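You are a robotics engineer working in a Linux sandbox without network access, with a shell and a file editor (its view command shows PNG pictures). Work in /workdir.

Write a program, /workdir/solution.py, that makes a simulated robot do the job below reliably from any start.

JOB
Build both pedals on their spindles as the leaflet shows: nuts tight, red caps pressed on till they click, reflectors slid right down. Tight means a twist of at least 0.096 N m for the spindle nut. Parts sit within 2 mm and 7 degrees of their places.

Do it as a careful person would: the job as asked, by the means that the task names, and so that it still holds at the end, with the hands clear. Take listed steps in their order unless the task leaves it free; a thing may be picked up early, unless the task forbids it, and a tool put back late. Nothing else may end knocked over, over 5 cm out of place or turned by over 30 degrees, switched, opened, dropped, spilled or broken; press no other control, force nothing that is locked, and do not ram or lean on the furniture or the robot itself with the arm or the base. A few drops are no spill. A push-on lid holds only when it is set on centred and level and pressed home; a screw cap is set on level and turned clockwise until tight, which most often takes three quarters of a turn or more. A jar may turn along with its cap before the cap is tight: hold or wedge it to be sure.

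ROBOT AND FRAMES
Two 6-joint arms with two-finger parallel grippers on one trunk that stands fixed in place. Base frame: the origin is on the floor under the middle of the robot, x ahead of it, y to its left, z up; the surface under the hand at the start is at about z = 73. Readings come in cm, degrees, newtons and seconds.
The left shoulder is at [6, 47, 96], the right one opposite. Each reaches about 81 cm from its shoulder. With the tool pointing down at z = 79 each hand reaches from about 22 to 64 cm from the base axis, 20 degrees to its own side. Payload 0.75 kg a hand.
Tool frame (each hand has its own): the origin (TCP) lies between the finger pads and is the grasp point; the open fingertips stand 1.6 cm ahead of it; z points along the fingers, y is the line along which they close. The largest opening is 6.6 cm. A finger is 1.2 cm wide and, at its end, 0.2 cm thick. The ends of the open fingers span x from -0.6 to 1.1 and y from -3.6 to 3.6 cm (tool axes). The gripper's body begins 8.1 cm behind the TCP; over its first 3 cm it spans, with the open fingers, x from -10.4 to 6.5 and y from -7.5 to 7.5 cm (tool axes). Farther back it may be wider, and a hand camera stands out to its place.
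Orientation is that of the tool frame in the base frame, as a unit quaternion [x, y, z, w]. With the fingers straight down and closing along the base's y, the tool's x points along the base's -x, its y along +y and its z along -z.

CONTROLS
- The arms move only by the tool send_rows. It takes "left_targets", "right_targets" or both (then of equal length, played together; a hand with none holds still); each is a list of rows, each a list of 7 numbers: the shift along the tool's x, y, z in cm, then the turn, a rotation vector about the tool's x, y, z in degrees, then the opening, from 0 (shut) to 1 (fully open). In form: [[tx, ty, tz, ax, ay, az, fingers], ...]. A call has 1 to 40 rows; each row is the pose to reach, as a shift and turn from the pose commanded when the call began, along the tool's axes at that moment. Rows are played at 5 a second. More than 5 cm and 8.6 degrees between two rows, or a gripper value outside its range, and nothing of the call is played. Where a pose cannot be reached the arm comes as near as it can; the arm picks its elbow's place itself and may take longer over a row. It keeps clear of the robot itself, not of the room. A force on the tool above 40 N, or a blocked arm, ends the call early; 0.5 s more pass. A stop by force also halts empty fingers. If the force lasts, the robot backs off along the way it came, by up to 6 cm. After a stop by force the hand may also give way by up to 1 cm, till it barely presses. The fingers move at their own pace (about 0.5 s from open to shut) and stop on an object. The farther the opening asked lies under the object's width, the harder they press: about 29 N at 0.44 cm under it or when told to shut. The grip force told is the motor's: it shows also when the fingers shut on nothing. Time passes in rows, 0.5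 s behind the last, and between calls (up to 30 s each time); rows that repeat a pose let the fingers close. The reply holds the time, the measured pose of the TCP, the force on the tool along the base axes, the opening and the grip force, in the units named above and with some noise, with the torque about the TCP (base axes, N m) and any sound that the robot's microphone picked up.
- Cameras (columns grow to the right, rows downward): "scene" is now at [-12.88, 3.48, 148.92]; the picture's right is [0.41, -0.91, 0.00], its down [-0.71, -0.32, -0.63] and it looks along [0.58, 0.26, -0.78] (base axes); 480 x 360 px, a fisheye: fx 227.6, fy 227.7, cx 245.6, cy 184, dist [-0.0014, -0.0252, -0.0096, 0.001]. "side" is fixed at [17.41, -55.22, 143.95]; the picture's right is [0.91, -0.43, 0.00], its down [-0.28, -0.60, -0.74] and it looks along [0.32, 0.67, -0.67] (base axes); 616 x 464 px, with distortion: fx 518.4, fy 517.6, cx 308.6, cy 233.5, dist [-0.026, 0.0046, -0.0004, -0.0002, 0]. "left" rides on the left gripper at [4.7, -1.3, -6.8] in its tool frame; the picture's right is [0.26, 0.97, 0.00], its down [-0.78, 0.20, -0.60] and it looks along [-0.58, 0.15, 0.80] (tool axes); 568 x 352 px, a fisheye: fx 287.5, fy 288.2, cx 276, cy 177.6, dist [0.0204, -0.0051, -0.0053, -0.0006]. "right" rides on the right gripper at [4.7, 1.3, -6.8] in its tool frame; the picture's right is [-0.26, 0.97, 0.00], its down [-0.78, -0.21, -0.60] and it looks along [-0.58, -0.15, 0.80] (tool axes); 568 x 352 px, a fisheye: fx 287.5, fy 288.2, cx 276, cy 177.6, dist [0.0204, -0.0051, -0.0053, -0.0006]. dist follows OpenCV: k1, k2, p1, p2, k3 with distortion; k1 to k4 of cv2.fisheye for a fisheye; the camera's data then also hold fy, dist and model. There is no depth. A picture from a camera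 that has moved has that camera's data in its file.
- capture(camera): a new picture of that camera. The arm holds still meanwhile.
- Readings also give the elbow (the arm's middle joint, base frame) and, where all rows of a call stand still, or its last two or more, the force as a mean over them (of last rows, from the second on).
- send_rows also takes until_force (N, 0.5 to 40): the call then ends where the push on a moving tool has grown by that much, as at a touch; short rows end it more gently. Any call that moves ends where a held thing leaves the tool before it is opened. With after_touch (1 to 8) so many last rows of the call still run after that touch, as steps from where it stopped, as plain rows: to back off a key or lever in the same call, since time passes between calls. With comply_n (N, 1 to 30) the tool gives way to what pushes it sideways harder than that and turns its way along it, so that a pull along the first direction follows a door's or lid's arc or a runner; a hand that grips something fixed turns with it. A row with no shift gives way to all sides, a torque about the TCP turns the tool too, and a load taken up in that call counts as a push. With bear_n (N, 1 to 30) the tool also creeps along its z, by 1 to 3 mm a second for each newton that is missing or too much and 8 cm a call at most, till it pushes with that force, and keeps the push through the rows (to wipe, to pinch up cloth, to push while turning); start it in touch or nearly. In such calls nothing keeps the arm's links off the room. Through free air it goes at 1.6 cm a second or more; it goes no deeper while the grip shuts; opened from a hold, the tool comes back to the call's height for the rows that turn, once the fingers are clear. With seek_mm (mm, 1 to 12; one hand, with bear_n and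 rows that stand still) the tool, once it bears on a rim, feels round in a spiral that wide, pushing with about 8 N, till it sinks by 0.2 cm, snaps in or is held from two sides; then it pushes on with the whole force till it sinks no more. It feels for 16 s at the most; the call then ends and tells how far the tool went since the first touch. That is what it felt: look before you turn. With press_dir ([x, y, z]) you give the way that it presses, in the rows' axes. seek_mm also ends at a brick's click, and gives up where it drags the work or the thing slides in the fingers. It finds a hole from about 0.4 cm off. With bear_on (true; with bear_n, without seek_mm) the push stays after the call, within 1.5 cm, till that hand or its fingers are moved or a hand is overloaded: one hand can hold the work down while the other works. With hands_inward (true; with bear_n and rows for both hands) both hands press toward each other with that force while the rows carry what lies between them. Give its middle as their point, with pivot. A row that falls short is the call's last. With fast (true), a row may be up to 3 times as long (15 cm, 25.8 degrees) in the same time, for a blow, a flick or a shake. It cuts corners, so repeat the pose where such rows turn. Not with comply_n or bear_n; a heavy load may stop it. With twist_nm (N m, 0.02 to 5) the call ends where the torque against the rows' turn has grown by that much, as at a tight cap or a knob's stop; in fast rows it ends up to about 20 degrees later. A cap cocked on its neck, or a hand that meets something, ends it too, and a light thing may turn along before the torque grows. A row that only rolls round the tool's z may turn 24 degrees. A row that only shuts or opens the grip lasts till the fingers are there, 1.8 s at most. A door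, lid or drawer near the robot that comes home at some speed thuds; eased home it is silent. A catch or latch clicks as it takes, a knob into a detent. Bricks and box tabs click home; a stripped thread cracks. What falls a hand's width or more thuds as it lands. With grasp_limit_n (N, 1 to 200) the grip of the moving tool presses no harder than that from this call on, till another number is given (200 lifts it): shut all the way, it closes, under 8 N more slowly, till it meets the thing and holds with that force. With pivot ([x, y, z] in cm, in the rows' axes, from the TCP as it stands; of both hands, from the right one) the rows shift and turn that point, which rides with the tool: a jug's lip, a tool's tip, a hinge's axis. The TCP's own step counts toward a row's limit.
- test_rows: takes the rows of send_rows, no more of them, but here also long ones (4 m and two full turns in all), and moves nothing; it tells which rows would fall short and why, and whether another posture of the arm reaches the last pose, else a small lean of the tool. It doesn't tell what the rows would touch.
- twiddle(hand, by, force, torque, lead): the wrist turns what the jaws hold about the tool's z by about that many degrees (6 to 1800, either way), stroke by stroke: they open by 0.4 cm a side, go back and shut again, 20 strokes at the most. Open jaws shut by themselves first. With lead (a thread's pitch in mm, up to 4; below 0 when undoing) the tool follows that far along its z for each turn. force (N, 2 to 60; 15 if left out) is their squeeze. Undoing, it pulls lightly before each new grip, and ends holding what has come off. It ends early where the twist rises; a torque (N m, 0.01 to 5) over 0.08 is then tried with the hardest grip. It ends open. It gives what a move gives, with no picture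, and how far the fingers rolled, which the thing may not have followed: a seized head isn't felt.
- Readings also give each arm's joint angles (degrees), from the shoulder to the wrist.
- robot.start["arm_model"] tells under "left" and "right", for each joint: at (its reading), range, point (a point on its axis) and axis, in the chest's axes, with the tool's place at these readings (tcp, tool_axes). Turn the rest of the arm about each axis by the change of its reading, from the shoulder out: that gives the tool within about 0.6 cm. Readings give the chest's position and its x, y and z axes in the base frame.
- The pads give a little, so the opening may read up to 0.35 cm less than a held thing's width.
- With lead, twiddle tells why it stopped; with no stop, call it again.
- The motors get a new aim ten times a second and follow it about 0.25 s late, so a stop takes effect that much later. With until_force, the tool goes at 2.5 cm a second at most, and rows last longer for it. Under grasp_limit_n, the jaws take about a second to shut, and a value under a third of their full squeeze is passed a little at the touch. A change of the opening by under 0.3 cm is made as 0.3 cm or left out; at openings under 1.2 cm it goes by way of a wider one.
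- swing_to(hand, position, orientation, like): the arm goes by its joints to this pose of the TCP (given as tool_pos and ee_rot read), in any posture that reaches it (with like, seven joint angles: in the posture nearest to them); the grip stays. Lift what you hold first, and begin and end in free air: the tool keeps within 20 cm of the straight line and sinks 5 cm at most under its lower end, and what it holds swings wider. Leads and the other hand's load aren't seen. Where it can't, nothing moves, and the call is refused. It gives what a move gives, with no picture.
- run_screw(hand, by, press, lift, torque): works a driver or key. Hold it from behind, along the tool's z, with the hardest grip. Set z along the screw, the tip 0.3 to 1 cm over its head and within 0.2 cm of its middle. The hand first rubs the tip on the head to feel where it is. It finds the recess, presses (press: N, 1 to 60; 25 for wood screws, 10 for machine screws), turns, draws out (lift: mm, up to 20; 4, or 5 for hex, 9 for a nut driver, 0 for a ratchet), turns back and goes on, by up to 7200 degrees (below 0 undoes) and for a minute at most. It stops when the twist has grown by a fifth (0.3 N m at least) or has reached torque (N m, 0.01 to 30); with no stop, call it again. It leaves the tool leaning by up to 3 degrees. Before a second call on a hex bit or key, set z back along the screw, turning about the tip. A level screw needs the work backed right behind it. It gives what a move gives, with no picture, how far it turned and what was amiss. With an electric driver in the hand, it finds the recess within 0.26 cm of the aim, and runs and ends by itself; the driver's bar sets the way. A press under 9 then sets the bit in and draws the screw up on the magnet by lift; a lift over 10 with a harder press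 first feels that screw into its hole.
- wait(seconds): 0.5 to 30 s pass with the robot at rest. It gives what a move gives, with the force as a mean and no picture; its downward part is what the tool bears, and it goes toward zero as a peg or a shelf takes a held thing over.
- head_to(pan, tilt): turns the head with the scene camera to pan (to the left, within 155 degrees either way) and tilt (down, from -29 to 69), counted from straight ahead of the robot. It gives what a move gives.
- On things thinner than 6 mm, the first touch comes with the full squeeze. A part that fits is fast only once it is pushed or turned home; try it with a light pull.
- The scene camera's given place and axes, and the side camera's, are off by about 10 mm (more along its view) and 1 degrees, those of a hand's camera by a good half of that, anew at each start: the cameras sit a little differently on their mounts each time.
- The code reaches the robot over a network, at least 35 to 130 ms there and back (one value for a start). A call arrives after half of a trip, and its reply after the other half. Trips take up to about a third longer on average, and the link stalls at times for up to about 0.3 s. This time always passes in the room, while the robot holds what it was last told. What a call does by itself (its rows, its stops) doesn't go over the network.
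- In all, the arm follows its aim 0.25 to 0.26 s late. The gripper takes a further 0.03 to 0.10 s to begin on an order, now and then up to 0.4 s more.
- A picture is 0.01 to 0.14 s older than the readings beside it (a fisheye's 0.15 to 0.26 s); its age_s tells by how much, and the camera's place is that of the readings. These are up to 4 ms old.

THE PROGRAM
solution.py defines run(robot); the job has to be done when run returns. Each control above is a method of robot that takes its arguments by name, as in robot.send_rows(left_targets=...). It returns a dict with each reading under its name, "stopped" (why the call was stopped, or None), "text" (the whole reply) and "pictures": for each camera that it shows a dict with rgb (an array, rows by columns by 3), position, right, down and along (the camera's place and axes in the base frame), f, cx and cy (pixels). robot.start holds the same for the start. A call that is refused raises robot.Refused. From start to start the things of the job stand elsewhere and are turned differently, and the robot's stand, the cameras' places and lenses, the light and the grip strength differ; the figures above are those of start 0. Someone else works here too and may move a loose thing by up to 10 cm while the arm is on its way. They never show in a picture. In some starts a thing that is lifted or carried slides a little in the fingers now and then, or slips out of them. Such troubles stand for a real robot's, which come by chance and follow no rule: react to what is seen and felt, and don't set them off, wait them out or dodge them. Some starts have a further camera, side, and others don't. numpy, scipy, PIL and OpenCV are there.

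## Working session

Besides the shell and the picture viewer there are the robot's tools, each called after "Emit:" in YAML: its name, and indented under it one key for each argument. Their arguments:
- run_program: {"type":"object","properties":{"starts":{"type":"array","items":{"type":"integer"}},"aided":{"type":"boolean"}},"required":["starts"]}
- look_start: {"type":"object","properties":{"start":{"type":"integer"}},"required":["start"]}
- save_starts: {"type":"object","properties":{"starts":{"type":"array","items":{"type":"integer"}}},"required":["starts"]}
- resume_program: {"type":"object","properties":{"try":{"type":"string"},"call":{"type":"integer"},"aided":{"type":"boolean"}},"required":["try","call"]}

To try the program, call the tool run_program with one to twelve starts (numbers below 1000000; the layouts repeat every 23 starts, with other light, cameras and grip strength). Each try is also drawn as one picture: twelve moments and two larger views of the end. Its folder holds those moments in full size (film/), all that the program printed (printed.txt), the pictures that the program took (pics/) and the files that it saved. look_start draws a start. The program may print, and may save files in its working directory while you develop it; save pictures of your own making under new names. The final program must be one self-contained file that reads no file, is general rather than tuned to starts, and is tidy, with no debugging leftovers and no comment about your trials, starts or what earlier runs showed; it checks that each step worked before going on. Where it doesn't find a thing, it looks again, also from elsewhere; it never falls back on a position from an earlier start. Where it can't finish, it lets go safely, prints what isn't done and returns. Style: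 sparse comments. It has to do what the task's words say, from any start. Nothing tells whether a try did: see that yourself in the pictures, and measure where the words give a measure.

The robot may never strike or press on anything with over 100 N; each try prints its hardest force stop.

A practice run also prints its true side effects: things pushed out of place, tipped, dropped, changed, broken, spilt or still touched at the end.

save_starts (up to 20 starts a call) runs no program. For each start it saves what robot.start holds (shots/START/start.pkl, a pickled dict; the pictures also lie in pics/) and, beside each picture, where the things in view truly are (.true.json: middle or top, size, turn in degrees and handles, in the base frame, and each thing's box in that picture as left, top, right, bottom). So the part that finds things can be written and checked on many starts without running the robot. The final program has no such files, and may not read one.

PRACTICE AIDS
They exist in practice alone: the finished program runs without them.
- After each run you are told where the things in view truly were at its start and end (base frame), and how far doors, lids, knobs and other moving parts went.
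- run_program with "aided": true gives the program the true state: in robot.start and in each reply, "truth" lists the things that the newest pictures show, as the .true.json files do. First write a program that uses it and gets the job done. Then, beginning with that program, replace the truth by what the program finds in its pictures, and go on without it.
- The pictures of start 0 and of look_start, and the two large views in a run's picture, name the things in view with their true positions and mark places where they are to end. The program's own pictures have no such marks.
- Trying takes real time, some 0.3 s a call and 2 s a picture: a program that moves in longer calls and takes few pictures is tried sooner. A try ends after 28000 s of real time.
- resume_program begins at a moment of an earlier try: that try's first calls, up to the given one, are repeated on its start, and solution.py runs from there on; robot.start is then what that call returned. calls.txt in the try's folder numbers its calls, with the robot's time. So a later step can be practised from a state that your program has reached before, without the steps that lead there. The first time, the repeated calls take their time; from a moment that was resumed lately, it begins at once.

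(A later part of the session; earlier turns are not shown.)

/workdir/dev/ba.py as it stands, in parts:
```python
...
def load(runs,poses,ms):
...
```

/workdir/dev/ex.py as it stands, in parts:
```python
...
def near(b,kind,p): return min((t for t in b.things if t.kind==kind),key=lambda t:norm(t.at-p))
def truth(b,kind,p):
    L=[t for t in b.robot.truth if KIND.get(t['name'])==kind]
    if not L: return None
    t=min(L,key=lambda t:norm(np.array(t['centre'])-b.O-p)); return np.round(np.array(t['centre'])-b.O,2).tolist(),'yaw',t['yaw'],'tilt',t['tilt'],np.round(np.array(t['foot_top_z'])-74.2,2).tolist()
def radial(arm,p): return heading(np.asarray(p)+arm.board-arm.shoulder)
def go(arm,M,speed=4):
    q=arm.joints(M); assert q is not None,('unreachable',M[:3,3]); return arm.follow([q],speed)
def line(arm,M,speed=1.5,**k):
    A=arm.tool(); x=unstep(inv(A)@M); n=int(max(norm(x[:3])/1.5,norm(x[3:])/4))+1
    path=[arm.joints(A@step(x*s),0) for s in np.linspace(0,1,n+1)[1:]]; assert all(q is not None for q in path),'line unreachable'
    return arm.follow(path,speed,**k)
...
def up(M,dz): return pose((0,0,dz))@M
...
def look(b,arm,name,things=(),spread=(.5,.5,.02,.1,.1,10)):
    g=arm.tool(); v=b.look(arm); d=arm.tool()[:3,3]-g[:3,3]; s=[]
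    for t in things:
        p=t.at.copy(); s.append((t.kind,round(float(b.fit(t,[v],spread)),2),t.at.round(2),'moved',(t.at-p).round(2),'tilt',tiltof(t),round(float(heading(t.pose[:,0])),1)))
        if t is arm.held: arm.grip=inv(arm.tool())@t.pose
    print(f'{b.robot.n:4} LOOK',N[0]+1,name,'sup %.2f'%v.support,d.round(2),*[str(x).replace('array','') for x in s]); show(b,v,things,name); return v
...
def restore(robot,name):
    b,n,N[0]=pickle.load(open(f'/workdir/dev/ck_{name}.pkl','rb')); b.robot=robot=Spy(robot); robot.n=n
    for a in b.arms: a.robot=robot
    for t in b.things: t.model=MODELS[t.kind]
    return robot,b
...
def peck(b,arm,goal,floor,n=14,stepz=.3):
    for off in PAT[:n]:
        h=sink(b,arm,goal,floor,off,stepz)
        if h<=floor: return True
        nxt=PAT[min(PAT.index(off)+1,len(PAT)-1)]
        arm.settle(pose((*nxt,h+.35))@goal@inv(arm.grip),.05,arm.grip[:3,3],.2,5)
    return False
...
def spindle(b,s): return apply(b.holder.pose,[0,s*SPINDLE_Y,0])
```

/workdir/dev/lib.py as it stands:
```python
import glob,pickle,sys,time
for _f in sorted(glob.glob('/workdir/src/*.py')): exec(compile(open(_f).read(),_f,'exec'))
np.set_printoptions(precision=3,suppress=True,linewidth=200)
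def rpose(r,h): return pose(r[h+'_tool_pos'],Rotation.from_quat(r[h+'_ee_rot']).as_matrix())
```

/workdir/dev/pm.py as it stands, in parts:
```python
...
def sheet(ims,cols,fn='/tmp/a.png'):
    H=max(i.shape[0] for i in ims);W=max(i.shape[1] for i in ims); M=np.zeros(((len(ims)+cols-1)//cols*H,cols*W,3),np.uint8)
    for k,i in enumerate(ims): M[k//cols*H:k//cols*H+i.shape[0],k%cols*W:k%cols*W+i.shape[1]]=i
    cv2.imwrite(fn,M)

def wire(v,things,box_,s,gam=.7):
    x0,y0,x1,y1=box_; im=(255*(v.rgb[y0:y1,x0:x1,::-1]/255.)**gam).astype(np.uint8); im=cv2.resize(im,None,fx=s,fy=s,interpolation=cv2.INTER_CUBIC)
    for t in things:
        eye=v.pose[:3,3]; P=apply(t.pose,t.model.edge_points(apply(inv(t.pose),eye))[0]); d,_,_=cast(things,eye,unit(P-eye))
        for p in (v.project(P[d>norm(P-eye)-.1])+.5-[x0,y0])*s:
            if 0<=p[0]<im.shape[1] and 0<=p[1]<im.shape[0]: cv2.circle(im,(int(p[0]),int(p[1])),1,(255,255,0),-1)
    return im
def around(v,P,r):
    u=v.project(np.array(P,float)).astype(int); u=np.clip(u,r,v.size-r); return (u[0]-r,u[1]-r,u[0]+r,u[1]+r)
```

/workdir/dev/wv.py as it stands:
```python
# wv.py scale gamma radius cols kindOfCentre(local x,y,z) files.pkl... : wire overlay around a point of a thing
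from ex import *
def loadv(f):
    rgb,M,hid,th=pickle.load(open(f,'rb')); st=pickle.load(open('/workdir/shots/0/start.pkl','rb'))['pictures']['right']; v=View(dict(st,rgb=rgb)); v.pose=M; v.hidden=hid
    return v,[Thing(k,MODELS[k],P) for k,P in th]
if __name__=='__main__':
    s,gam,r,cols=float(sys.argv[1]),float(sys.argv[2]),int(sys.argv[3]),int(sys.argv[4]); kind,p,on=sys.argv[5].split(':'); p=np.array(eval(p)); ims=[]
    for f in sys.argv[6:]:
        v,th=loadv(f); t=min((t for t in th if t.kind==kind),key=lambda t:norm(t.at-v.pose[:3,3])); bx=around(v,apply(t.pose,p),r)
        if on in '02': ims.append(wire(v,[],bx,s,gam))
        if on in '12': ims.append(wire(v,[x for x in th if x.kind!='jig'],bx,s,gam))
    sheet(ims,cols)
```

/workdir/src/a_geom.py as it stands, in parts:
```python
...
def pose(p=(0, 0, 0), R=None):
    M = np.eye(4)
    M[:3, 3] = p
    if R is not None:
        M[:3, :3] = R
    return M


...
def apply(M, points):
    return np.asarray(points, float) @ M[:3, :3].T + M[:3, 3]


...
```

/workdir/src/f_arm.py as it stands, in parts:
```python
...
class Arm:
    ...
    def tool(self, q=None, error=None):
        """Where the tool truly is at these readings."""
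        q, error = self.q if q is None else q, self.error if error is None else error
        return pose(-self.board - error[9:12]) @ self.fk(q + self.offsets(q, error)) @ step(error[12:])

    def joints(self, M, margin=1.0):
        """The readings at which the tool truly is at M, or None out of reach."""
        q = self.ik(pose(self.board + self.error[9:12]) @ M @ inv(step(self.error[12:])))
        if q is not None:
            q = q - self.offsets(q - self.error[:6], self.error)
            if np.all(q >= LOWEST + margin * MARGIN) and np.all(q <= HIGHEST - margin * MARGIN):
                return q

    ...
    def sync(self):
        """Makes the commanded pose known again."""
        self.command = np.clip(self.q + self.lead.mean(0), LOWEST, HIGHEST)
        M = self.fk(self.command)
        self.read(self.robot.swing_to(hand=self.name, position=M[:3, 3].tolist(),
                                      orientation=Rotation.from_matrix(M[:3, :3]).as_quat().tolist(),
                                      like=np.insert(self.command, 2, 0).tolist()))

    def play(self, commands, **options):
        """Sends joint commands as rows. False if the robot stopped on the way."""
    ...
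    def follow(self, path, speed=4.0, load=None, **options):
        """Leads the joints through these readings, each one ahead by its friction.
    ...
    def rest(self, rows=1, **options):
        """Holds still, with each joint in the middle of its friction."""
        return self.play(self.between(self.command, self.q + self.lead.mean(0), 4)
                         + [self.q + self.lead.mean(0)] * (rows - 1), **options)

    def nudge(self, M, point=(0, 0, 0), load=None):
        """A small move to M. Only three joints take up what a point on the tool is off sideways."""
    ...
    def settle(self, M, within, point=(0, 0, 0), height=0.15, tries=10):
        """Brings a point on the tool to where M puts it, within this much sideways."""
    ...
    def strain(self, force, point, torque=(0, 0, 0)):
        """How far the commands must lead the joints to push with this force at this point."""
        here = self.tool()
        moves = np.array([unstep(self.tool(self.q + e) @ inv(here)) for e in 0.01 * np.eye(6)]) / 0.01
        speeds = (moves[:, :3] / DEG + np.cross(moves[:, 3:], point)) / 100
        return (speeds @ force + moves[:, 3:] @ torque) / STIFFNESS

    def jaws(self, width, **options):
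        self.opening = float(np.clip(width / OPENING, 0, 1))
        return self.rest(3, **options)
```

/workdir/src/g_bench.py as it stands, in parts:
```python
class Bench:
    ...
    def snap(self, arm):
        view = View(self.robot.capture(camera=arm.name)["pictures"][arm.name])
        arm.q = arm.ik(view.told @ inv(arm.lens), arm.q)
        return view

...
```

Emit:
resume_program:
  try: "036_start0"
  call: 553
  aided: true

```text
start 0: the program ran to its end; ended at 844 s after 92 calls; force stops 0; side effects: none; picture: runs/038_start0/film.png
truly, at the start (base frame, cm): pedal body middle [65.6, 16.8, 77.7], turned 28.0 degrees; pedal bearing middle [55.5, 16.0, 75.3], turned -90.0 degrees; amber reflector middle [54.5, 24.0, 77.0], turned -90.0 degrees; amber reflector middle [54.5, 29.5, 77.0], turned -90.0 degrees; pedal body middle [64.7, -15.7, 77.7], turned 19.0 degrees; pedal bearing middle [55.5, -17.0, 75.3], turned -90.0 degrees; amber reflector middle [54.5, -25.0, 77.0], turned -90.0 degrees; amber reflector middle [54.5, -30.5, 77.0], turned -90.0 degrees; spindle nut middle [42.9, 14.9, 74.6], turned 28.0 degrees; dust cap middle [36.8, 20.6, 74.1], turned -153.0 degrees; spindle nut middle [47.0, -17.0, 74.6], turned -90.0 degrees; dust cap middle [41.9, -23.9, 75.3], turned -177.0 degrees; blue nipple driver middle [36.2, 49.0, 79.6], turned -90.0 degrees; rim plug middle [25.3, 47.6, 75.2], turned -90.0 degrees; driver holder middle [36.0, 49.0, 75.3], turned -90.0 degrees; rim plug middle [21.7, 47.6, 75.2], turned -90.0 degrees
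truly, at the end (base frame, cm): pedal body middle [65.0, 16.8, 77.7], turned 28.0 degrees; pedal bearing middle [54.9, 16.0, 75.3], turned -90.0 degrees; amber reflector middle [53.9, 24.1, 77.0], turned -90.0 degrees; amber reflector middle [53.9, 29.6, 77.0], turned -90.0 degrees; pedal body middle [45.8, -6.1, 80.3], turned 108.0 degrees; amber reflector middle [47.0, -9.9, 80.3], turned -72.0 degrees; amber reflector middle [53.9, -30.4, 77.0], turned -90.0 degrees; spindle nut middle [42.3, 15.0, 74.6], turned 28.0 degrees; dust cap middle [36.8, 20.6, 74.1], turned -153.0 degrees; dust cap middle [45.8, -6.1, 84.3], turned -165.0 degrees; pedal holder middle [45.5, 0.0, 79.6], turned -87.0 degrees; pedal parts board middle [55.9, -0.4, 74.7], turned -90.0 degrees; blue nipple driver middle [36.2, 49.0, 79.6], turned -90.0 degrees; driver holder middle [36.0, 49.0, 75.3], turned -90.0 degrees; rim plug middle [25.3, 47.6, 75.2], turned -90.0 degrees; rim plug middle [21.7, 47.6, 75.2], turned -90.0 degrees
 ([ -4.04, -24.5 ,   0.  ]), 'moved', ([-0.  , -0.03,  0.  ]), 'tilt', ([-0.,  0.]), -90.0)
 574 LOOK 44 refl sup 0.81 [ 0.02  0.1  -0.09] ('reflector', 0.98, ([ -4.04, -24.51,   0.  ]), 'moved', ([-0.  , -0.01, -0.  ]), 'tilt', ([-0.,  0.]), -89.0)
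 580 LOOK 45 pre sup 0.71 [ 0.03 -0.23 -0.05] ('reflector', 0.89, ([ -4.05, -24.47,   0.  ]), 'moved', ([-0.01,  0.04,  0.  ]), 'tilt', ([-0.,  0.]), -89.3)
 583 LOOK 46 pre2 sup 0.71 [-0.08  0.01 -0.04] ('reflector', 0.93, ([ -4.05, -24.47,   0.  ]), 'moved', ([ 0.,  0., -0.]), 'tilt', ([-0., -0.]), -90.3)
settle True
 586 at         [ -4.55 -24.45   5.71] w 2.28 0.2 F [-5.8 -3.5 -1.2] held None
 587 shut       [ -4.5  -24.48   5.75] w 0.44 29.5 F [1.1 0.2 0.2] held None
 589 LOOK 47 shut sup 0.70 [-0.02 -0.04  0.01] ('reflector', 0.94, ([ -4.05, -24.46,   0.01]), 'moved', ([ 0.01,  0.04, -0.  ]), 'tilt', ([-0.1, -0.1]), -91.0)
 592 LOOK 48 lifted sup 0.69 [ 0.01 -0.06  0.04] ('reflector', 0.76, ([ -4.06, -24.5 ,   2.96]), 'moved', ([0.07, 0.01, 0.  ]), 'tilt', ([-0.7, -0.6]), -90.6)
([-4.0, -24.5, 5.7], 'yaw', -91.0, 'tilt', 1, [2.9, 8.6]) [ 0.515 -0.032  5.748]
17.097525568909475
 597 LOOK 49 align sup 0.82 [-0.08 -0.15 -0.14] ('body', 0.81, ([-12.25,  -5.65,   2.61]), 'moved', ([-0.05, -0.05,  0.01]), 'tilt', ([-0., -0.]), 107.1)
True [-0.02 -0.03  0.47]
 608 LOOK 50 align sup 0.74 [ 0.06 -0.09  0.04] ('body', 0.74, ([-12.25,  -5.64,   2.62]), 'moved', ([-0.  ,  0.02,  0.01]), 'tilt', ([-0.1, -0. ]), 107.1)
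False [0.1  0.09 0.81]
 620 LOOK 51 align sup 0.78 [ 0.11 -0.06  0.01] ('body', 0.79, ([-12.23,  -5.67,   2.62]), 'moved', ([ 0.02, -0.03,  0.  ]), 'tilt', ([-0.3,  0. ]), 107.2) ('reflector', 0.96, ([-10.88,  -9.33,   9.54]), 'moved', ([ 0., -0.,  0.]), 'tilt', ([-0.8,  0.3]), -72.5)
([-10.7, -9.3, 12.4], 'yaw', -72.0, 'tilt', 0, [9.6, 15.2]) ([-12.1, -5.6, 6.1], 'yaw', 107.0, 'tilt', 0, [2.6, 9.6])
CHECKPOINT m_hoverr call 620
628   sink (-6,-2,35) (1,-4,-2) (5,8,0) (7,5,-16) (-4,3,-61) (3,5,-75) (2,8,-91) (0,4,-121) [-6.3 -4.1  0.4]
True
 630 LOOK 52 in sup 0.77 [-0.02 -0.09 -0.01]
([-10.9, -9.4, 10.3], 'yaw', -72.0, 'tilt', 1, [7.5, 13.2])
639   sink (1,11,-180) (5,12,-199) (6,10,-204) (10,8,-204) (6,8,-219) (4,4,-267) (2,6,-312) (3,2,-357) (4,4,-403) [-4.2 -5.2  1.2]
 641 LOOK 53 in sup 0.78 [-0.02 -0.03 -0.04]
([-10.9, -9.3, 7.5], 'yaw', -73.0, 'tilt', 1, [4.7, 10.3])
 645 LOOK 54 free sup 0.78 [ 0.09 -0.08  0.01]
([-10.9, -9.4, 6.1], 'yaw', -72.0, 'tilt', 0, [3.3, 8.9])
CHECKPOINT m_refl call 645
```

```bash
cd /workdir; cd dev; python - <<'E'
from wv import *
ims=[]
for n,p in ((41,(-4,-24.5,3)),(42,(-4,-24.5,3)),(43,(-4,-24.5,3)),(44,(-4,-24.5,3)),(51,(-11,-9.4,9.5)),(54,(-11,-9.4,8))):
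    v,th=loadv(f'../runs/038_start0/v0{n}.pkl'); ims.append(wire(v,[],around(v,p,70),3,.7))
sheet(ims,3)
E
cd ..; cat > solution.py <<'E'
import sys; sys.path.insert(0,'/workdir/dev')
from ex import *
def run(robot):
    robot,b=restore(robot,'m_refl'); arm=b.arms[1]; c=b.goal[:3,3]; R=arm.tool()[:3,:3]; arm.jaws(0); P=np.array([.45,0,1.6])
    def at(z): return pose(np.r_[c[:2],z]-R@P,R)
    def Z(): return apply(arm.tool(),P)[2]
    def see(tag):
        b.snap(arm); print(robot.n,tag,(apply(arm.tool(),P)-c).round(2),np.round(arm.reply.get('right_mean force',arm.force),1),truth(b,'reflector',c),truth(b,'body',c))
    line(arm,at(9.6),.5); arm.settle(at(9.3),.05,P,.15,10)
    for i in range(2): arm.nudge(at(Z()-.25),P,np.zeros(6))
    for F in (4,8,14,20):
        arm.follow([arm.q+np.array([0,.1,0,0,0,0])],.3,load=arm.strain(np.array([0,0,-F]),apply(arm.tool(),P))); arm.play([arm.command]*3); see(f'push{F}')
    arm.settle(at(Z()+1.5),.2,P,.15,3); see('end')
E
```

```text
(no output)
```

Emit:
resume_program:
  try: "038_start0"
  call: 645
  aided: true

```text
start 0: the program ran to its end; ended at 880 s after 25 calls; force stops 0; side effects: none; picture: runs/039_start0/film.png
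truly, at the start (base frame, cm): pedal body middle [65.6, 16.8, 77.7], turned 28.0 degrees; pedal bearing middle [55.5, 16.0, 75.3], turned -90.0 degrees; amber reflector middle [54.5, 24.0, 77.0], turned -90.0 degrees; amber reflector middle [54.5, 29.5, 77.0], turned -90.0 degrees; pedal body middle [64.7, -15.7, 77.7], turned 19.0 degrees; pedal bearing middle [55.5, -17.0, 75.3], turned -90.0 degrees; amber reflector middle [54.5, -25.0, 77.0], turned -90.0 degrees; amber reflector middle [54.5, -30.5, 77.0], turned -90.0 degrees; spindle nut middle [42.9, 14.9, 74.6], turned 28.0 degrees; dust cap middle [36.8, 20.6, 74.1], turned -153.0 degrees; spindle nut middle [47.0, -17.0, 74.6], turned -90.0 degrees; dust cap middle [41.9, -23.9, 75.3], turned -177.0 degrees; blue nipple driver middle [36.2, 49.0, 79.6], turned -90.0 degrees; rim plug middle [25.3, 47.6, 75.2], turned -90.0 degrees; driver holder middle [36.0, 49.0, 75.3], turned -90.0 degrees; rim plug middle [21.7, 47.6, 75.2], turned -90.0 degrees
truly, at the end (base frame, cm): pedal body middle [65.0, 16.8, 77.7], turned 28.0 degrees; pedal bearing middle [54.9, 16.0, 75.3], turned -90.0 degrees; amber reflector middle [53.9, 24.1, 77.0], turned -90.0 degrees; amber reflector middle [53.9, 29.6, 77.0], turned -90.0 degrees; pedal body middle [45.8, -6.2, 80.3], turned 107.0 degrees; amber reflector middle [46.9, -9.9, 80.3], turned -73.0 degrees; amber reflector middle [53.9, -30.4, 77.0], turned -90.0 degrees; spindle nut middle [42.3, 15.0, 74.6], turned 28.0 degrees; dust cap middle [36.8, 20.6, 74.1], turned -153.0 degrees; dust cap middle [45.8, -6.2, 84.3], turned -165.0 degrees; pedal holder middle [45.5, 0.0, 79.6], turned -87.0 degrees; pedal parts board middle [55.9, -0.4, 74.7], turned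 -90.0 degrees; blue nipple driver middle [36.2, 49.0, 79.6], turned -90.0 degrees; driver holder middle [36.0, 49.0, 75.3], turned -90.0 degrees; rim plug middle [25.3, 47.6, 75.2], turned -90.0 degrees; rim plug middle [21.7, 47.6, 75.2], turned -90.0 degrees
659 push4 [0.07 0.03 0.2 ] [-7.6 -7.   6. ] ([-10.9, -9.4, 6.1], 'yaw', -72.0, 'tilt', 0, [3.3, 8.9]) ([-12.1, -5.6, 6.1], 'yaw', 108.0, 'tilt', 0, [2.6, 9.6])
662 push8 [0.12 0.06 0.18] [ 6.1  5.1 16.9] ([-10.9, -9.4, 6.1], 'yaw', -72.0, 'tilt', 0, [3.3, 8.9]) ([-12.1, -5.7, 6.1], 'yaw', 108.0, 'tilt', 0, [2.6, 9.6])
665 push14 [0.13 0.04 0.17] [-1.8 -1.6 17.7] ([-10.9, -9.3, 6.1], 'yaw', -72.0, 'tilt', 0, [3.3, 8.9]) ([-12.1, -5.7, 6.1], 'yaw', 108.0, 'tilt', 1, [2.6, 9.6])
668 push20 [0.15 0.04 0.13] [ 3.1  2.6 25.8] ([-10.9, -9.4, 6.1], 'yaw', -72.0, 'tilt', 1, [3.2, 8.9]) ([-12.1, -5.7, 6.1], 'yaw', 108.0, 'tilt', 1, [2.5, 9.7])
670 end [-0.01  0.05  1.54] [-0.1 -1.1 -3.2] ([-11.0, -9.4, 6.1], 'yaw', -73.0, 'tilt', 0, [3.3, 8.9]) ([-12.1, -5.7, 6.1], 'yaw', 107.0, 'tilt', 0, [2.6, 9.6])
```

View /tmp/a.png

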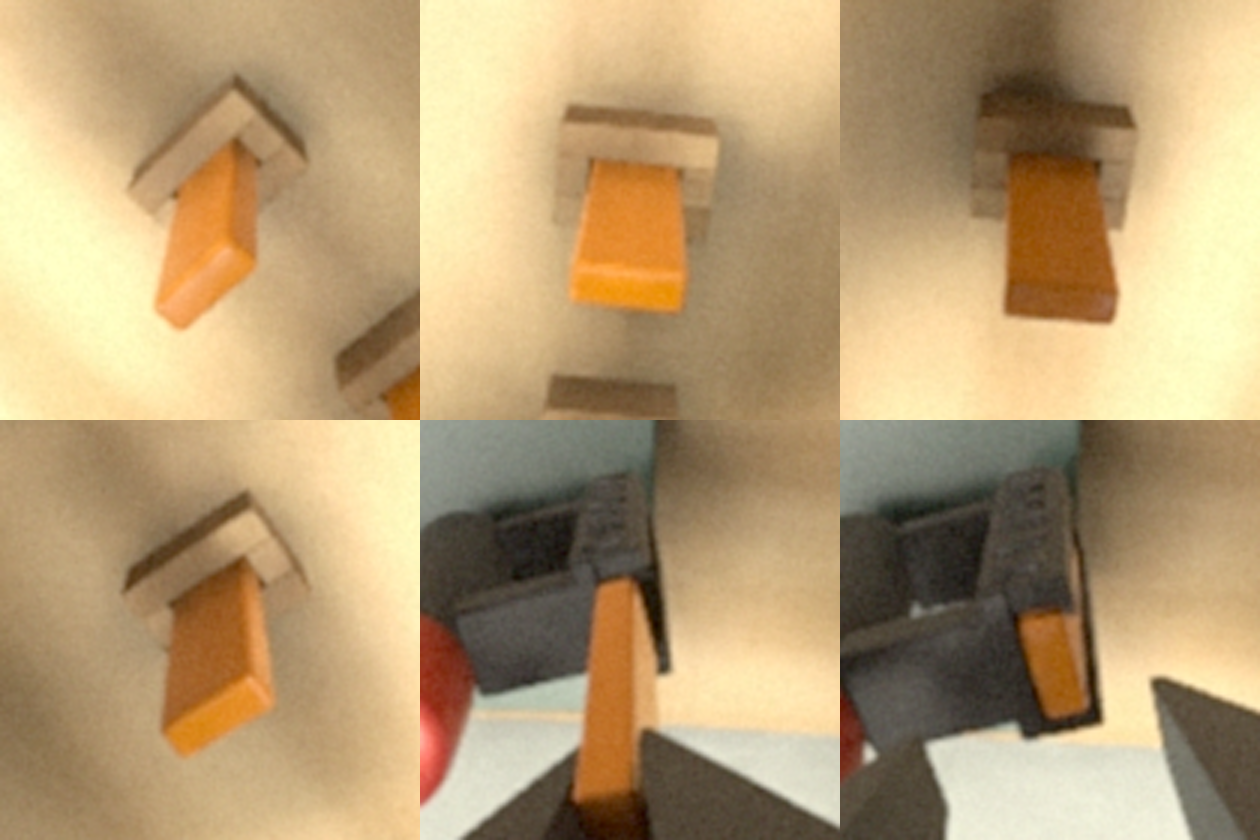

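```bash
cd /workdir; cat > solution.py <<'E'
import sys; sys.path.insert(0,'/workdir/dev')
from ex import *
def run(robot):
    robot,b=restore(robot,'m_body'); arm=b.arms[1]; S=spindle(b,-1); body=near(b,'body',S); S=S+[-.05,-.05,0]
    def see(tag):
        b.snap(arm); T=truth(b,'body',S); print(robot.n,tag,(apply(arm.tool(),P)-S).round(2),arm.width,np.round(arm.reply.get('right_mean force',arm.force),1),arm.reply['right_moment'][2],T[0][:2],T[2],T[4],T[5][0]); return T[5][0]
    P=np.array([0,0,1.6]); arm.opening=4/OPENING
    def G(z,a,off=(0,0)): return pose(S+[*off,z+5.5+1.6],aim(a+180,0,True))
    line(arm,up(arm.tool(),3),2); go(arm,G(7,121)); look(b,arm,'over'); line(arm,G(2.6,121),1); arm.settle(G(2.6,121),.08,tries=4); arm.jaws(0); see('hub')
    for a in (110,100,90): go(arm,G(2.6,a),2); see('spin')
    for k,off in enumerate(((.12,0),(0,.12),(-.12,0),(0,-.12),(.2,.2))):
        line(arm,G(6,90),1); arm.settle(G(5.6,90,off),.05,P,tries=4); see('up')
        for z in (5.3,5.0): arm.nudge(G(z,90,off),P,np.zeros(6))
        see('low'); arm.jaws(3.4); z=see('released')
        if z>2.8:
            arm.jaws(0); arm.jaws(3.4); z=see('regrip')
        line(arm,G(z,90),1); arm.jaws(0)
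E
```

```text
(no output)
```

Emit:
resume_program:
  try: "028_start0"
  call: 175
  aided: true

```text
start 0: the program ran to its end; ended at 350 s after 81 calls; force stops 0; side effects: ped body1 is still touched; picture: runs/040_start0/film.png
truly, at the start (base frame, cm): pedal body middle [65.6, 16.8, 77.7], turned 28.0 degrees; pedal bearing middle [55.5, 16.0, 75.3], turned -90.0 degrees; amber reflector middle [54.5, 24.0, 77.0], turned -90.0 degrees; amber reflector middle [54.5, 29.5, 77.0], turned -90.0 degrees; pedal body middle [64.7, -15.7, 77.7], turned 19.0 degrees; pedal bearing middle [55.5, -17.0, 75.3], turned -90.0 degrees; amber reflector middle [54.5, -25.0, 77.0], turned -90.0 degrees; amber reflector middle [54.5, -30.5, 77.0], turned -90.0 degrees; spindle nut middle [42.9, 14.9, 74.6], turned 28.0 degrees; dust cap middle [36.8, 20.6, 74.1], turned -153.0 degrees; spindle nut middle [47.0, -17.0, 74.6], turned -90.0 degrees; dust cap middle [41.9, -23.9, 75.3], turned -177.0 degrees; blue nipple driver middle [36.2, 49.0, 79.6], turned -90.0 degrees; rim plug middle [25.3, 47.6, 75.2], turned -90.0 degrees; driver holder middle [36.0, 49.0, 75.3], turned -90.0 degrees; rim plug middle [21.7, 47.6, 75.2], turned -90.0 degrees
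truly, at the end (base frame, cm): pedal body middle [65.0, 16.8, 77.7], turned 28.0 degrees; pedal bearing middle [54.9, 16.0, 75.3], turned -90.0 degrees; amber reflector middle [53.9, 24.0, 77.0], turned -90.0 degrees; amber reflector middle [53.9, 29.5, 77.0], turned -90.0 degrees; pedal body middle [44.7, -6.3, 82.9], turned 85.0 degrees; pedal bearing middle [54.9, -17.0, 75.3], turned -90.0 degrees; amber reflector middle [53.9, -25.0, 77.0], turned -90.0 degrees; amber reflector middle [53.9, -30.5, 77.0], turned -90.0 degrees; spindle nut middle [42.3, 14.9, 74.6], turned 28.0 degrees; dust cap middle [36.8, 20.6, 74.1], turned -153.0 degrees; spindle nut middle [46.4, -17.0, 74.6], turned -90.0 degrees; dust cap middle [41.3, -23.9, 75.3], turned -177.0 degrees; pedal holder middle [44.8, -0.1, 79.6], turned -91.0 degrees; pedal parts board middle [55.9, -0.5, 74.7], turned -90.0 degrees; blue nipple driver middle [36.2, 49.0, 79.6], turned -90.0 degrees; driver holder middle [36.0, 49.0, 75.3], turned -90.0 degrees
 179 LOOK 17 over sup 0.80 [0.02 0.25 0.15]
182 hub [-0.07 -0.01  8.  ] 2.44 [5.6 6.8 3.8] -0.01 [-13.2, -5.8] 121.0 1 2.6
184 spin [-0.09 -0.04  8.17] 2.44 [-11.9 -11.4   0. ] 0.05 [-13.2, -5.8] 110.0 1 2.7
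186 spin [-0.08 -0.05  8.11] 2.44 [-6.1 -6.9  2.1] 0.03 [-13.2, -5.8] 100.0 1 2.7
188 spin [-0.11 -0.01  8.02] 2.44 [-3.4 -2.8 -2.5] 0.06 [-13.2, -5.8] 90.0 1 2.6
191 up [ 0.08 -0.01 11.26] 2.44 [-6.2 -5.2 -2. ] 0.01 [-13.0, -5.8] 90.0 0 5.8
194 low [ 0.08  0.03 10.76] 2.44 [-0.1  0.9  3.5] 0.0 [-13.0, -5.8] 90.0 0 5.4
196 released [ 0.15 -0.02 10.77] 3.44 [ 2.5  2.4 -0. ] 0.0 [-13.1, -5.8] 90.0 4 5.1
199 regrip [ 0.18 -0.09 10.78] 3.44 [ 4.5  4.1 -0.1] 0.01 [-13.1, -5.8] 90.0 4 5.1
204 up [-0.1   0.05 10.98] 2.44 [-9.4 -9.7 -1.7] -0.01 [-13.2, -5.7] 90.0 2 5.5
207 low [-0.    0.11 10.62] 2.44 [-9.1 -8.1  0.8] 0.01 [-13.1, -5.7] 90.0 2 5.1
209 released [ 0.01  0.07 10.52] 3.44 [6.8 7.1 0.6] 0.02 [-13.2, -5.8] 90.0 4 4.9
212 regrip [ 0.05  0.12 10.49] 3.44 [7.4 7.9 0.8] 0.0 [-13.2, -5.8] 90.0 4 4.9
220 up [-0.18 -0.11 11.24] 2.4 [-0.7 -2.1 -1.6] 0.02 [-13.3, -5.7] 90.0 2 5.9
223 low [-0.15 -0.13 10.53] 2.4 [ 1.2 -1.5 -1.3] 0.05 [-13.3, -5.7] 90.0 2 5.2
225 released [-0.24 -0.18 10.24] 3.4 [8.2 8.6 0.1] 0.0 [-13.2, -5.8] 90.0 0 2.6
233 up [-0.1  -0.19 11.05] 2.42 [-4.1 -4.7 -0.2] 0.0 [-13.2, -5.8] 90.0 0 5.6
236 low [-0.07 -0.17 10.51] 2.4 [-2.3 -2.2  3.6] 0.03 [-13.1, -5.8] 90.0 0 5.1
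238 released [-0.17 -0.27 10.1 ] 3.4 [7.6 8.6 0.3] 0.01 [-13.2, -5.8] 90.0 0 2.6
246 up [ 0.06  0.05 10.85] 2.44 [1.9 1.9 0.2] 0.0 [-13.0, -5.7] 88.0 2 5.4
249 low [ 0.08  0.03 10.44] 2.44 [-13.7 -14.3   3.4] 0.02 [-13.0, -5.7] 88.0 2 5.0
251 released [ 0.13  0.01 10.39] 3.42 [ 1.8  1.5 -0.6] -0.02 [-13.1, -5.8] 87.0 4 4.9
254 regrip [ 0.11  0.06 10.5 ] 3.42 [-2.4 -2.7 -1.3] 0.01 [-13.1, -5.8] 85.0 4 4.9
```

```bash
cd /workdir
cat > solution.py <<'E'
import sys; sys.path.insert(0,'/workdir/dev')
from ex import *
def run(robot):
    L=[]; tr=robot.start['truth']; y0=np.mean([t['centre'][1] for t in tr if t['name']=='pedal bearing']); arms=[Arm(robot,n) for n in HANDS]
    def shot(arm,tag):
        r=robot.capture(camera=arm.name); L.append((arm.name,tag,{k:v for k,v in arm.reply.items() if k not in('pictures','truth','text')},r['pictures'][arm.name],r.get('truth')))
    def P(arm,p,daz,tilt,flip): p=np.multiply(p,[1,arm.side,1]); return pose(p,aim(radial(arm,p)-daz*arm.side,tilt,flip))
    for arm in arms: arm.sync(); go(arm,P(arm,(30,32,100),25,10,True))
    robot.head_to(pan=0,tilt=45); r=robot.capture(camera='scene'); L.append(('scene','',None,r['pictures']['scene'],r.get('truth')))
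    for arm in arms:
        s=arm.side
        go(arm,P(arm,(44,20,98),25,25,True)); arm.jaws(3.2); shot(arm,'cal'); arm.jaws(6.6); shot(arm,'survey')
        for p,daz,tl,fl in (((52,26,97),-25,35,True),((50,12,97),-25,35,True),((36,12,96),-30,20,True),((34,28,96),-60,15,True),((40,20,96),-30,0,False)):
            M=P(arm,p,daz,tl,fl)
            if arm.joints(M) is None: print('no',p); continue
            go(arm,M); arm.rest(); shot(arm,'survey')
        if robot.start.get('seed',0)>=0 and FULL:
            for p,daz,tl,fl in (((46,10,90),60,0,False),((46,10,90),-60,0,False),((46,10,90),-25,0,True),((46,10,90),40,0,True),((56,y0*s+8,92),25,40,True),((56,y0*s+8,92),-25,40,True),((53,y0*s+22,87),-30,10,True),((53,y0*s+22,87),-30,10,False)):
                M=P(arm,p,daz,tl,fl)
                if arm.joints(M) is None: print('no',p); continue
                go(arm,M); arm.rest(); shot(arm,'work')
        go(arm,P(arm,(40,25,98),25,10,True)); go(arm,P(arm,(30,32,100),25,10,True))
    pickle.dump((L,{k:v for k,v in robot.start.items()}),open('log.pkl','wb'))
FULL=True
E
python - <<'E'
import sys; sys.path.insert(0,'/workdir/dev')
from ex import *
class R: start=pickle.load(open('/workdir/shots/0/start.pkl','rb'))
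arm=Arm(R,'left')
def P(arm,p,daz,tilt,flip): p=np.multiply(p,[1,arm.side,1]); return pose(p,aim(radial(arm,p)-daz*arm.side,tilt,flip))
for a in (((30,32,100),25,10,True),((44,20,98),25,25,True),((52,26,97),-25,35,True),((50,12,97),-25,35,True),((36,12,96),-30,20,True),((34,28,96),-60,15,True),((40,20,96),-30,0,False),((46,10,90),60,0,False),((46,10,90),-25,0,True),((56,2.5,92),25,40,True),((53,16.5,87),-30,10,True),((40,25,98),25,10,True)):
    q=arm.joints(P(arm,*a)); print(a,None if q is None else q.round())
E
```

```text
((30, 32, 100), 25, 10, True) [ 29. -19. 122.   5.  68. 150.]
((44, 20, 98), 25, 25, True) [ 30.   9.  98.  16.  52. 142.]
((52, 26, 97), -25, 35, True) [  31.   13.   98.  -27.   42. -132.]
((50, 12, 97), -25, 35, True) [  45.   23.   82.  -24.   46. -137.]
((36, 12, 96), -30, 20, True) [  54.   12.   97.  -14.   56. -139.]
((34, 28, 96), -60, 15, True) [  42.   -4.  116.  -16.   64. -105.]
((40, 20, 96), -30, 0, False) [38. 17. 87. -0. 76. 30.]
((46, 10, 90), 60, 0, False) [ 43.  43.  55.   0.  82. -60.]
((46, 10, 90), -25, 0, True) [  43.   43.   55.   -0.   82. -155.]
((56, 2.5, 92), 25, 40, True) [ 36.  47.  52.  26.  48. 137.]
((53, 16.5, 87), -30, 10, True) [  35.   41.   65.   -6.   66. -146.]
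((40, 25, 98), 25, 10, True) [ 31.   5. 100.   5.  66. 151.]
```

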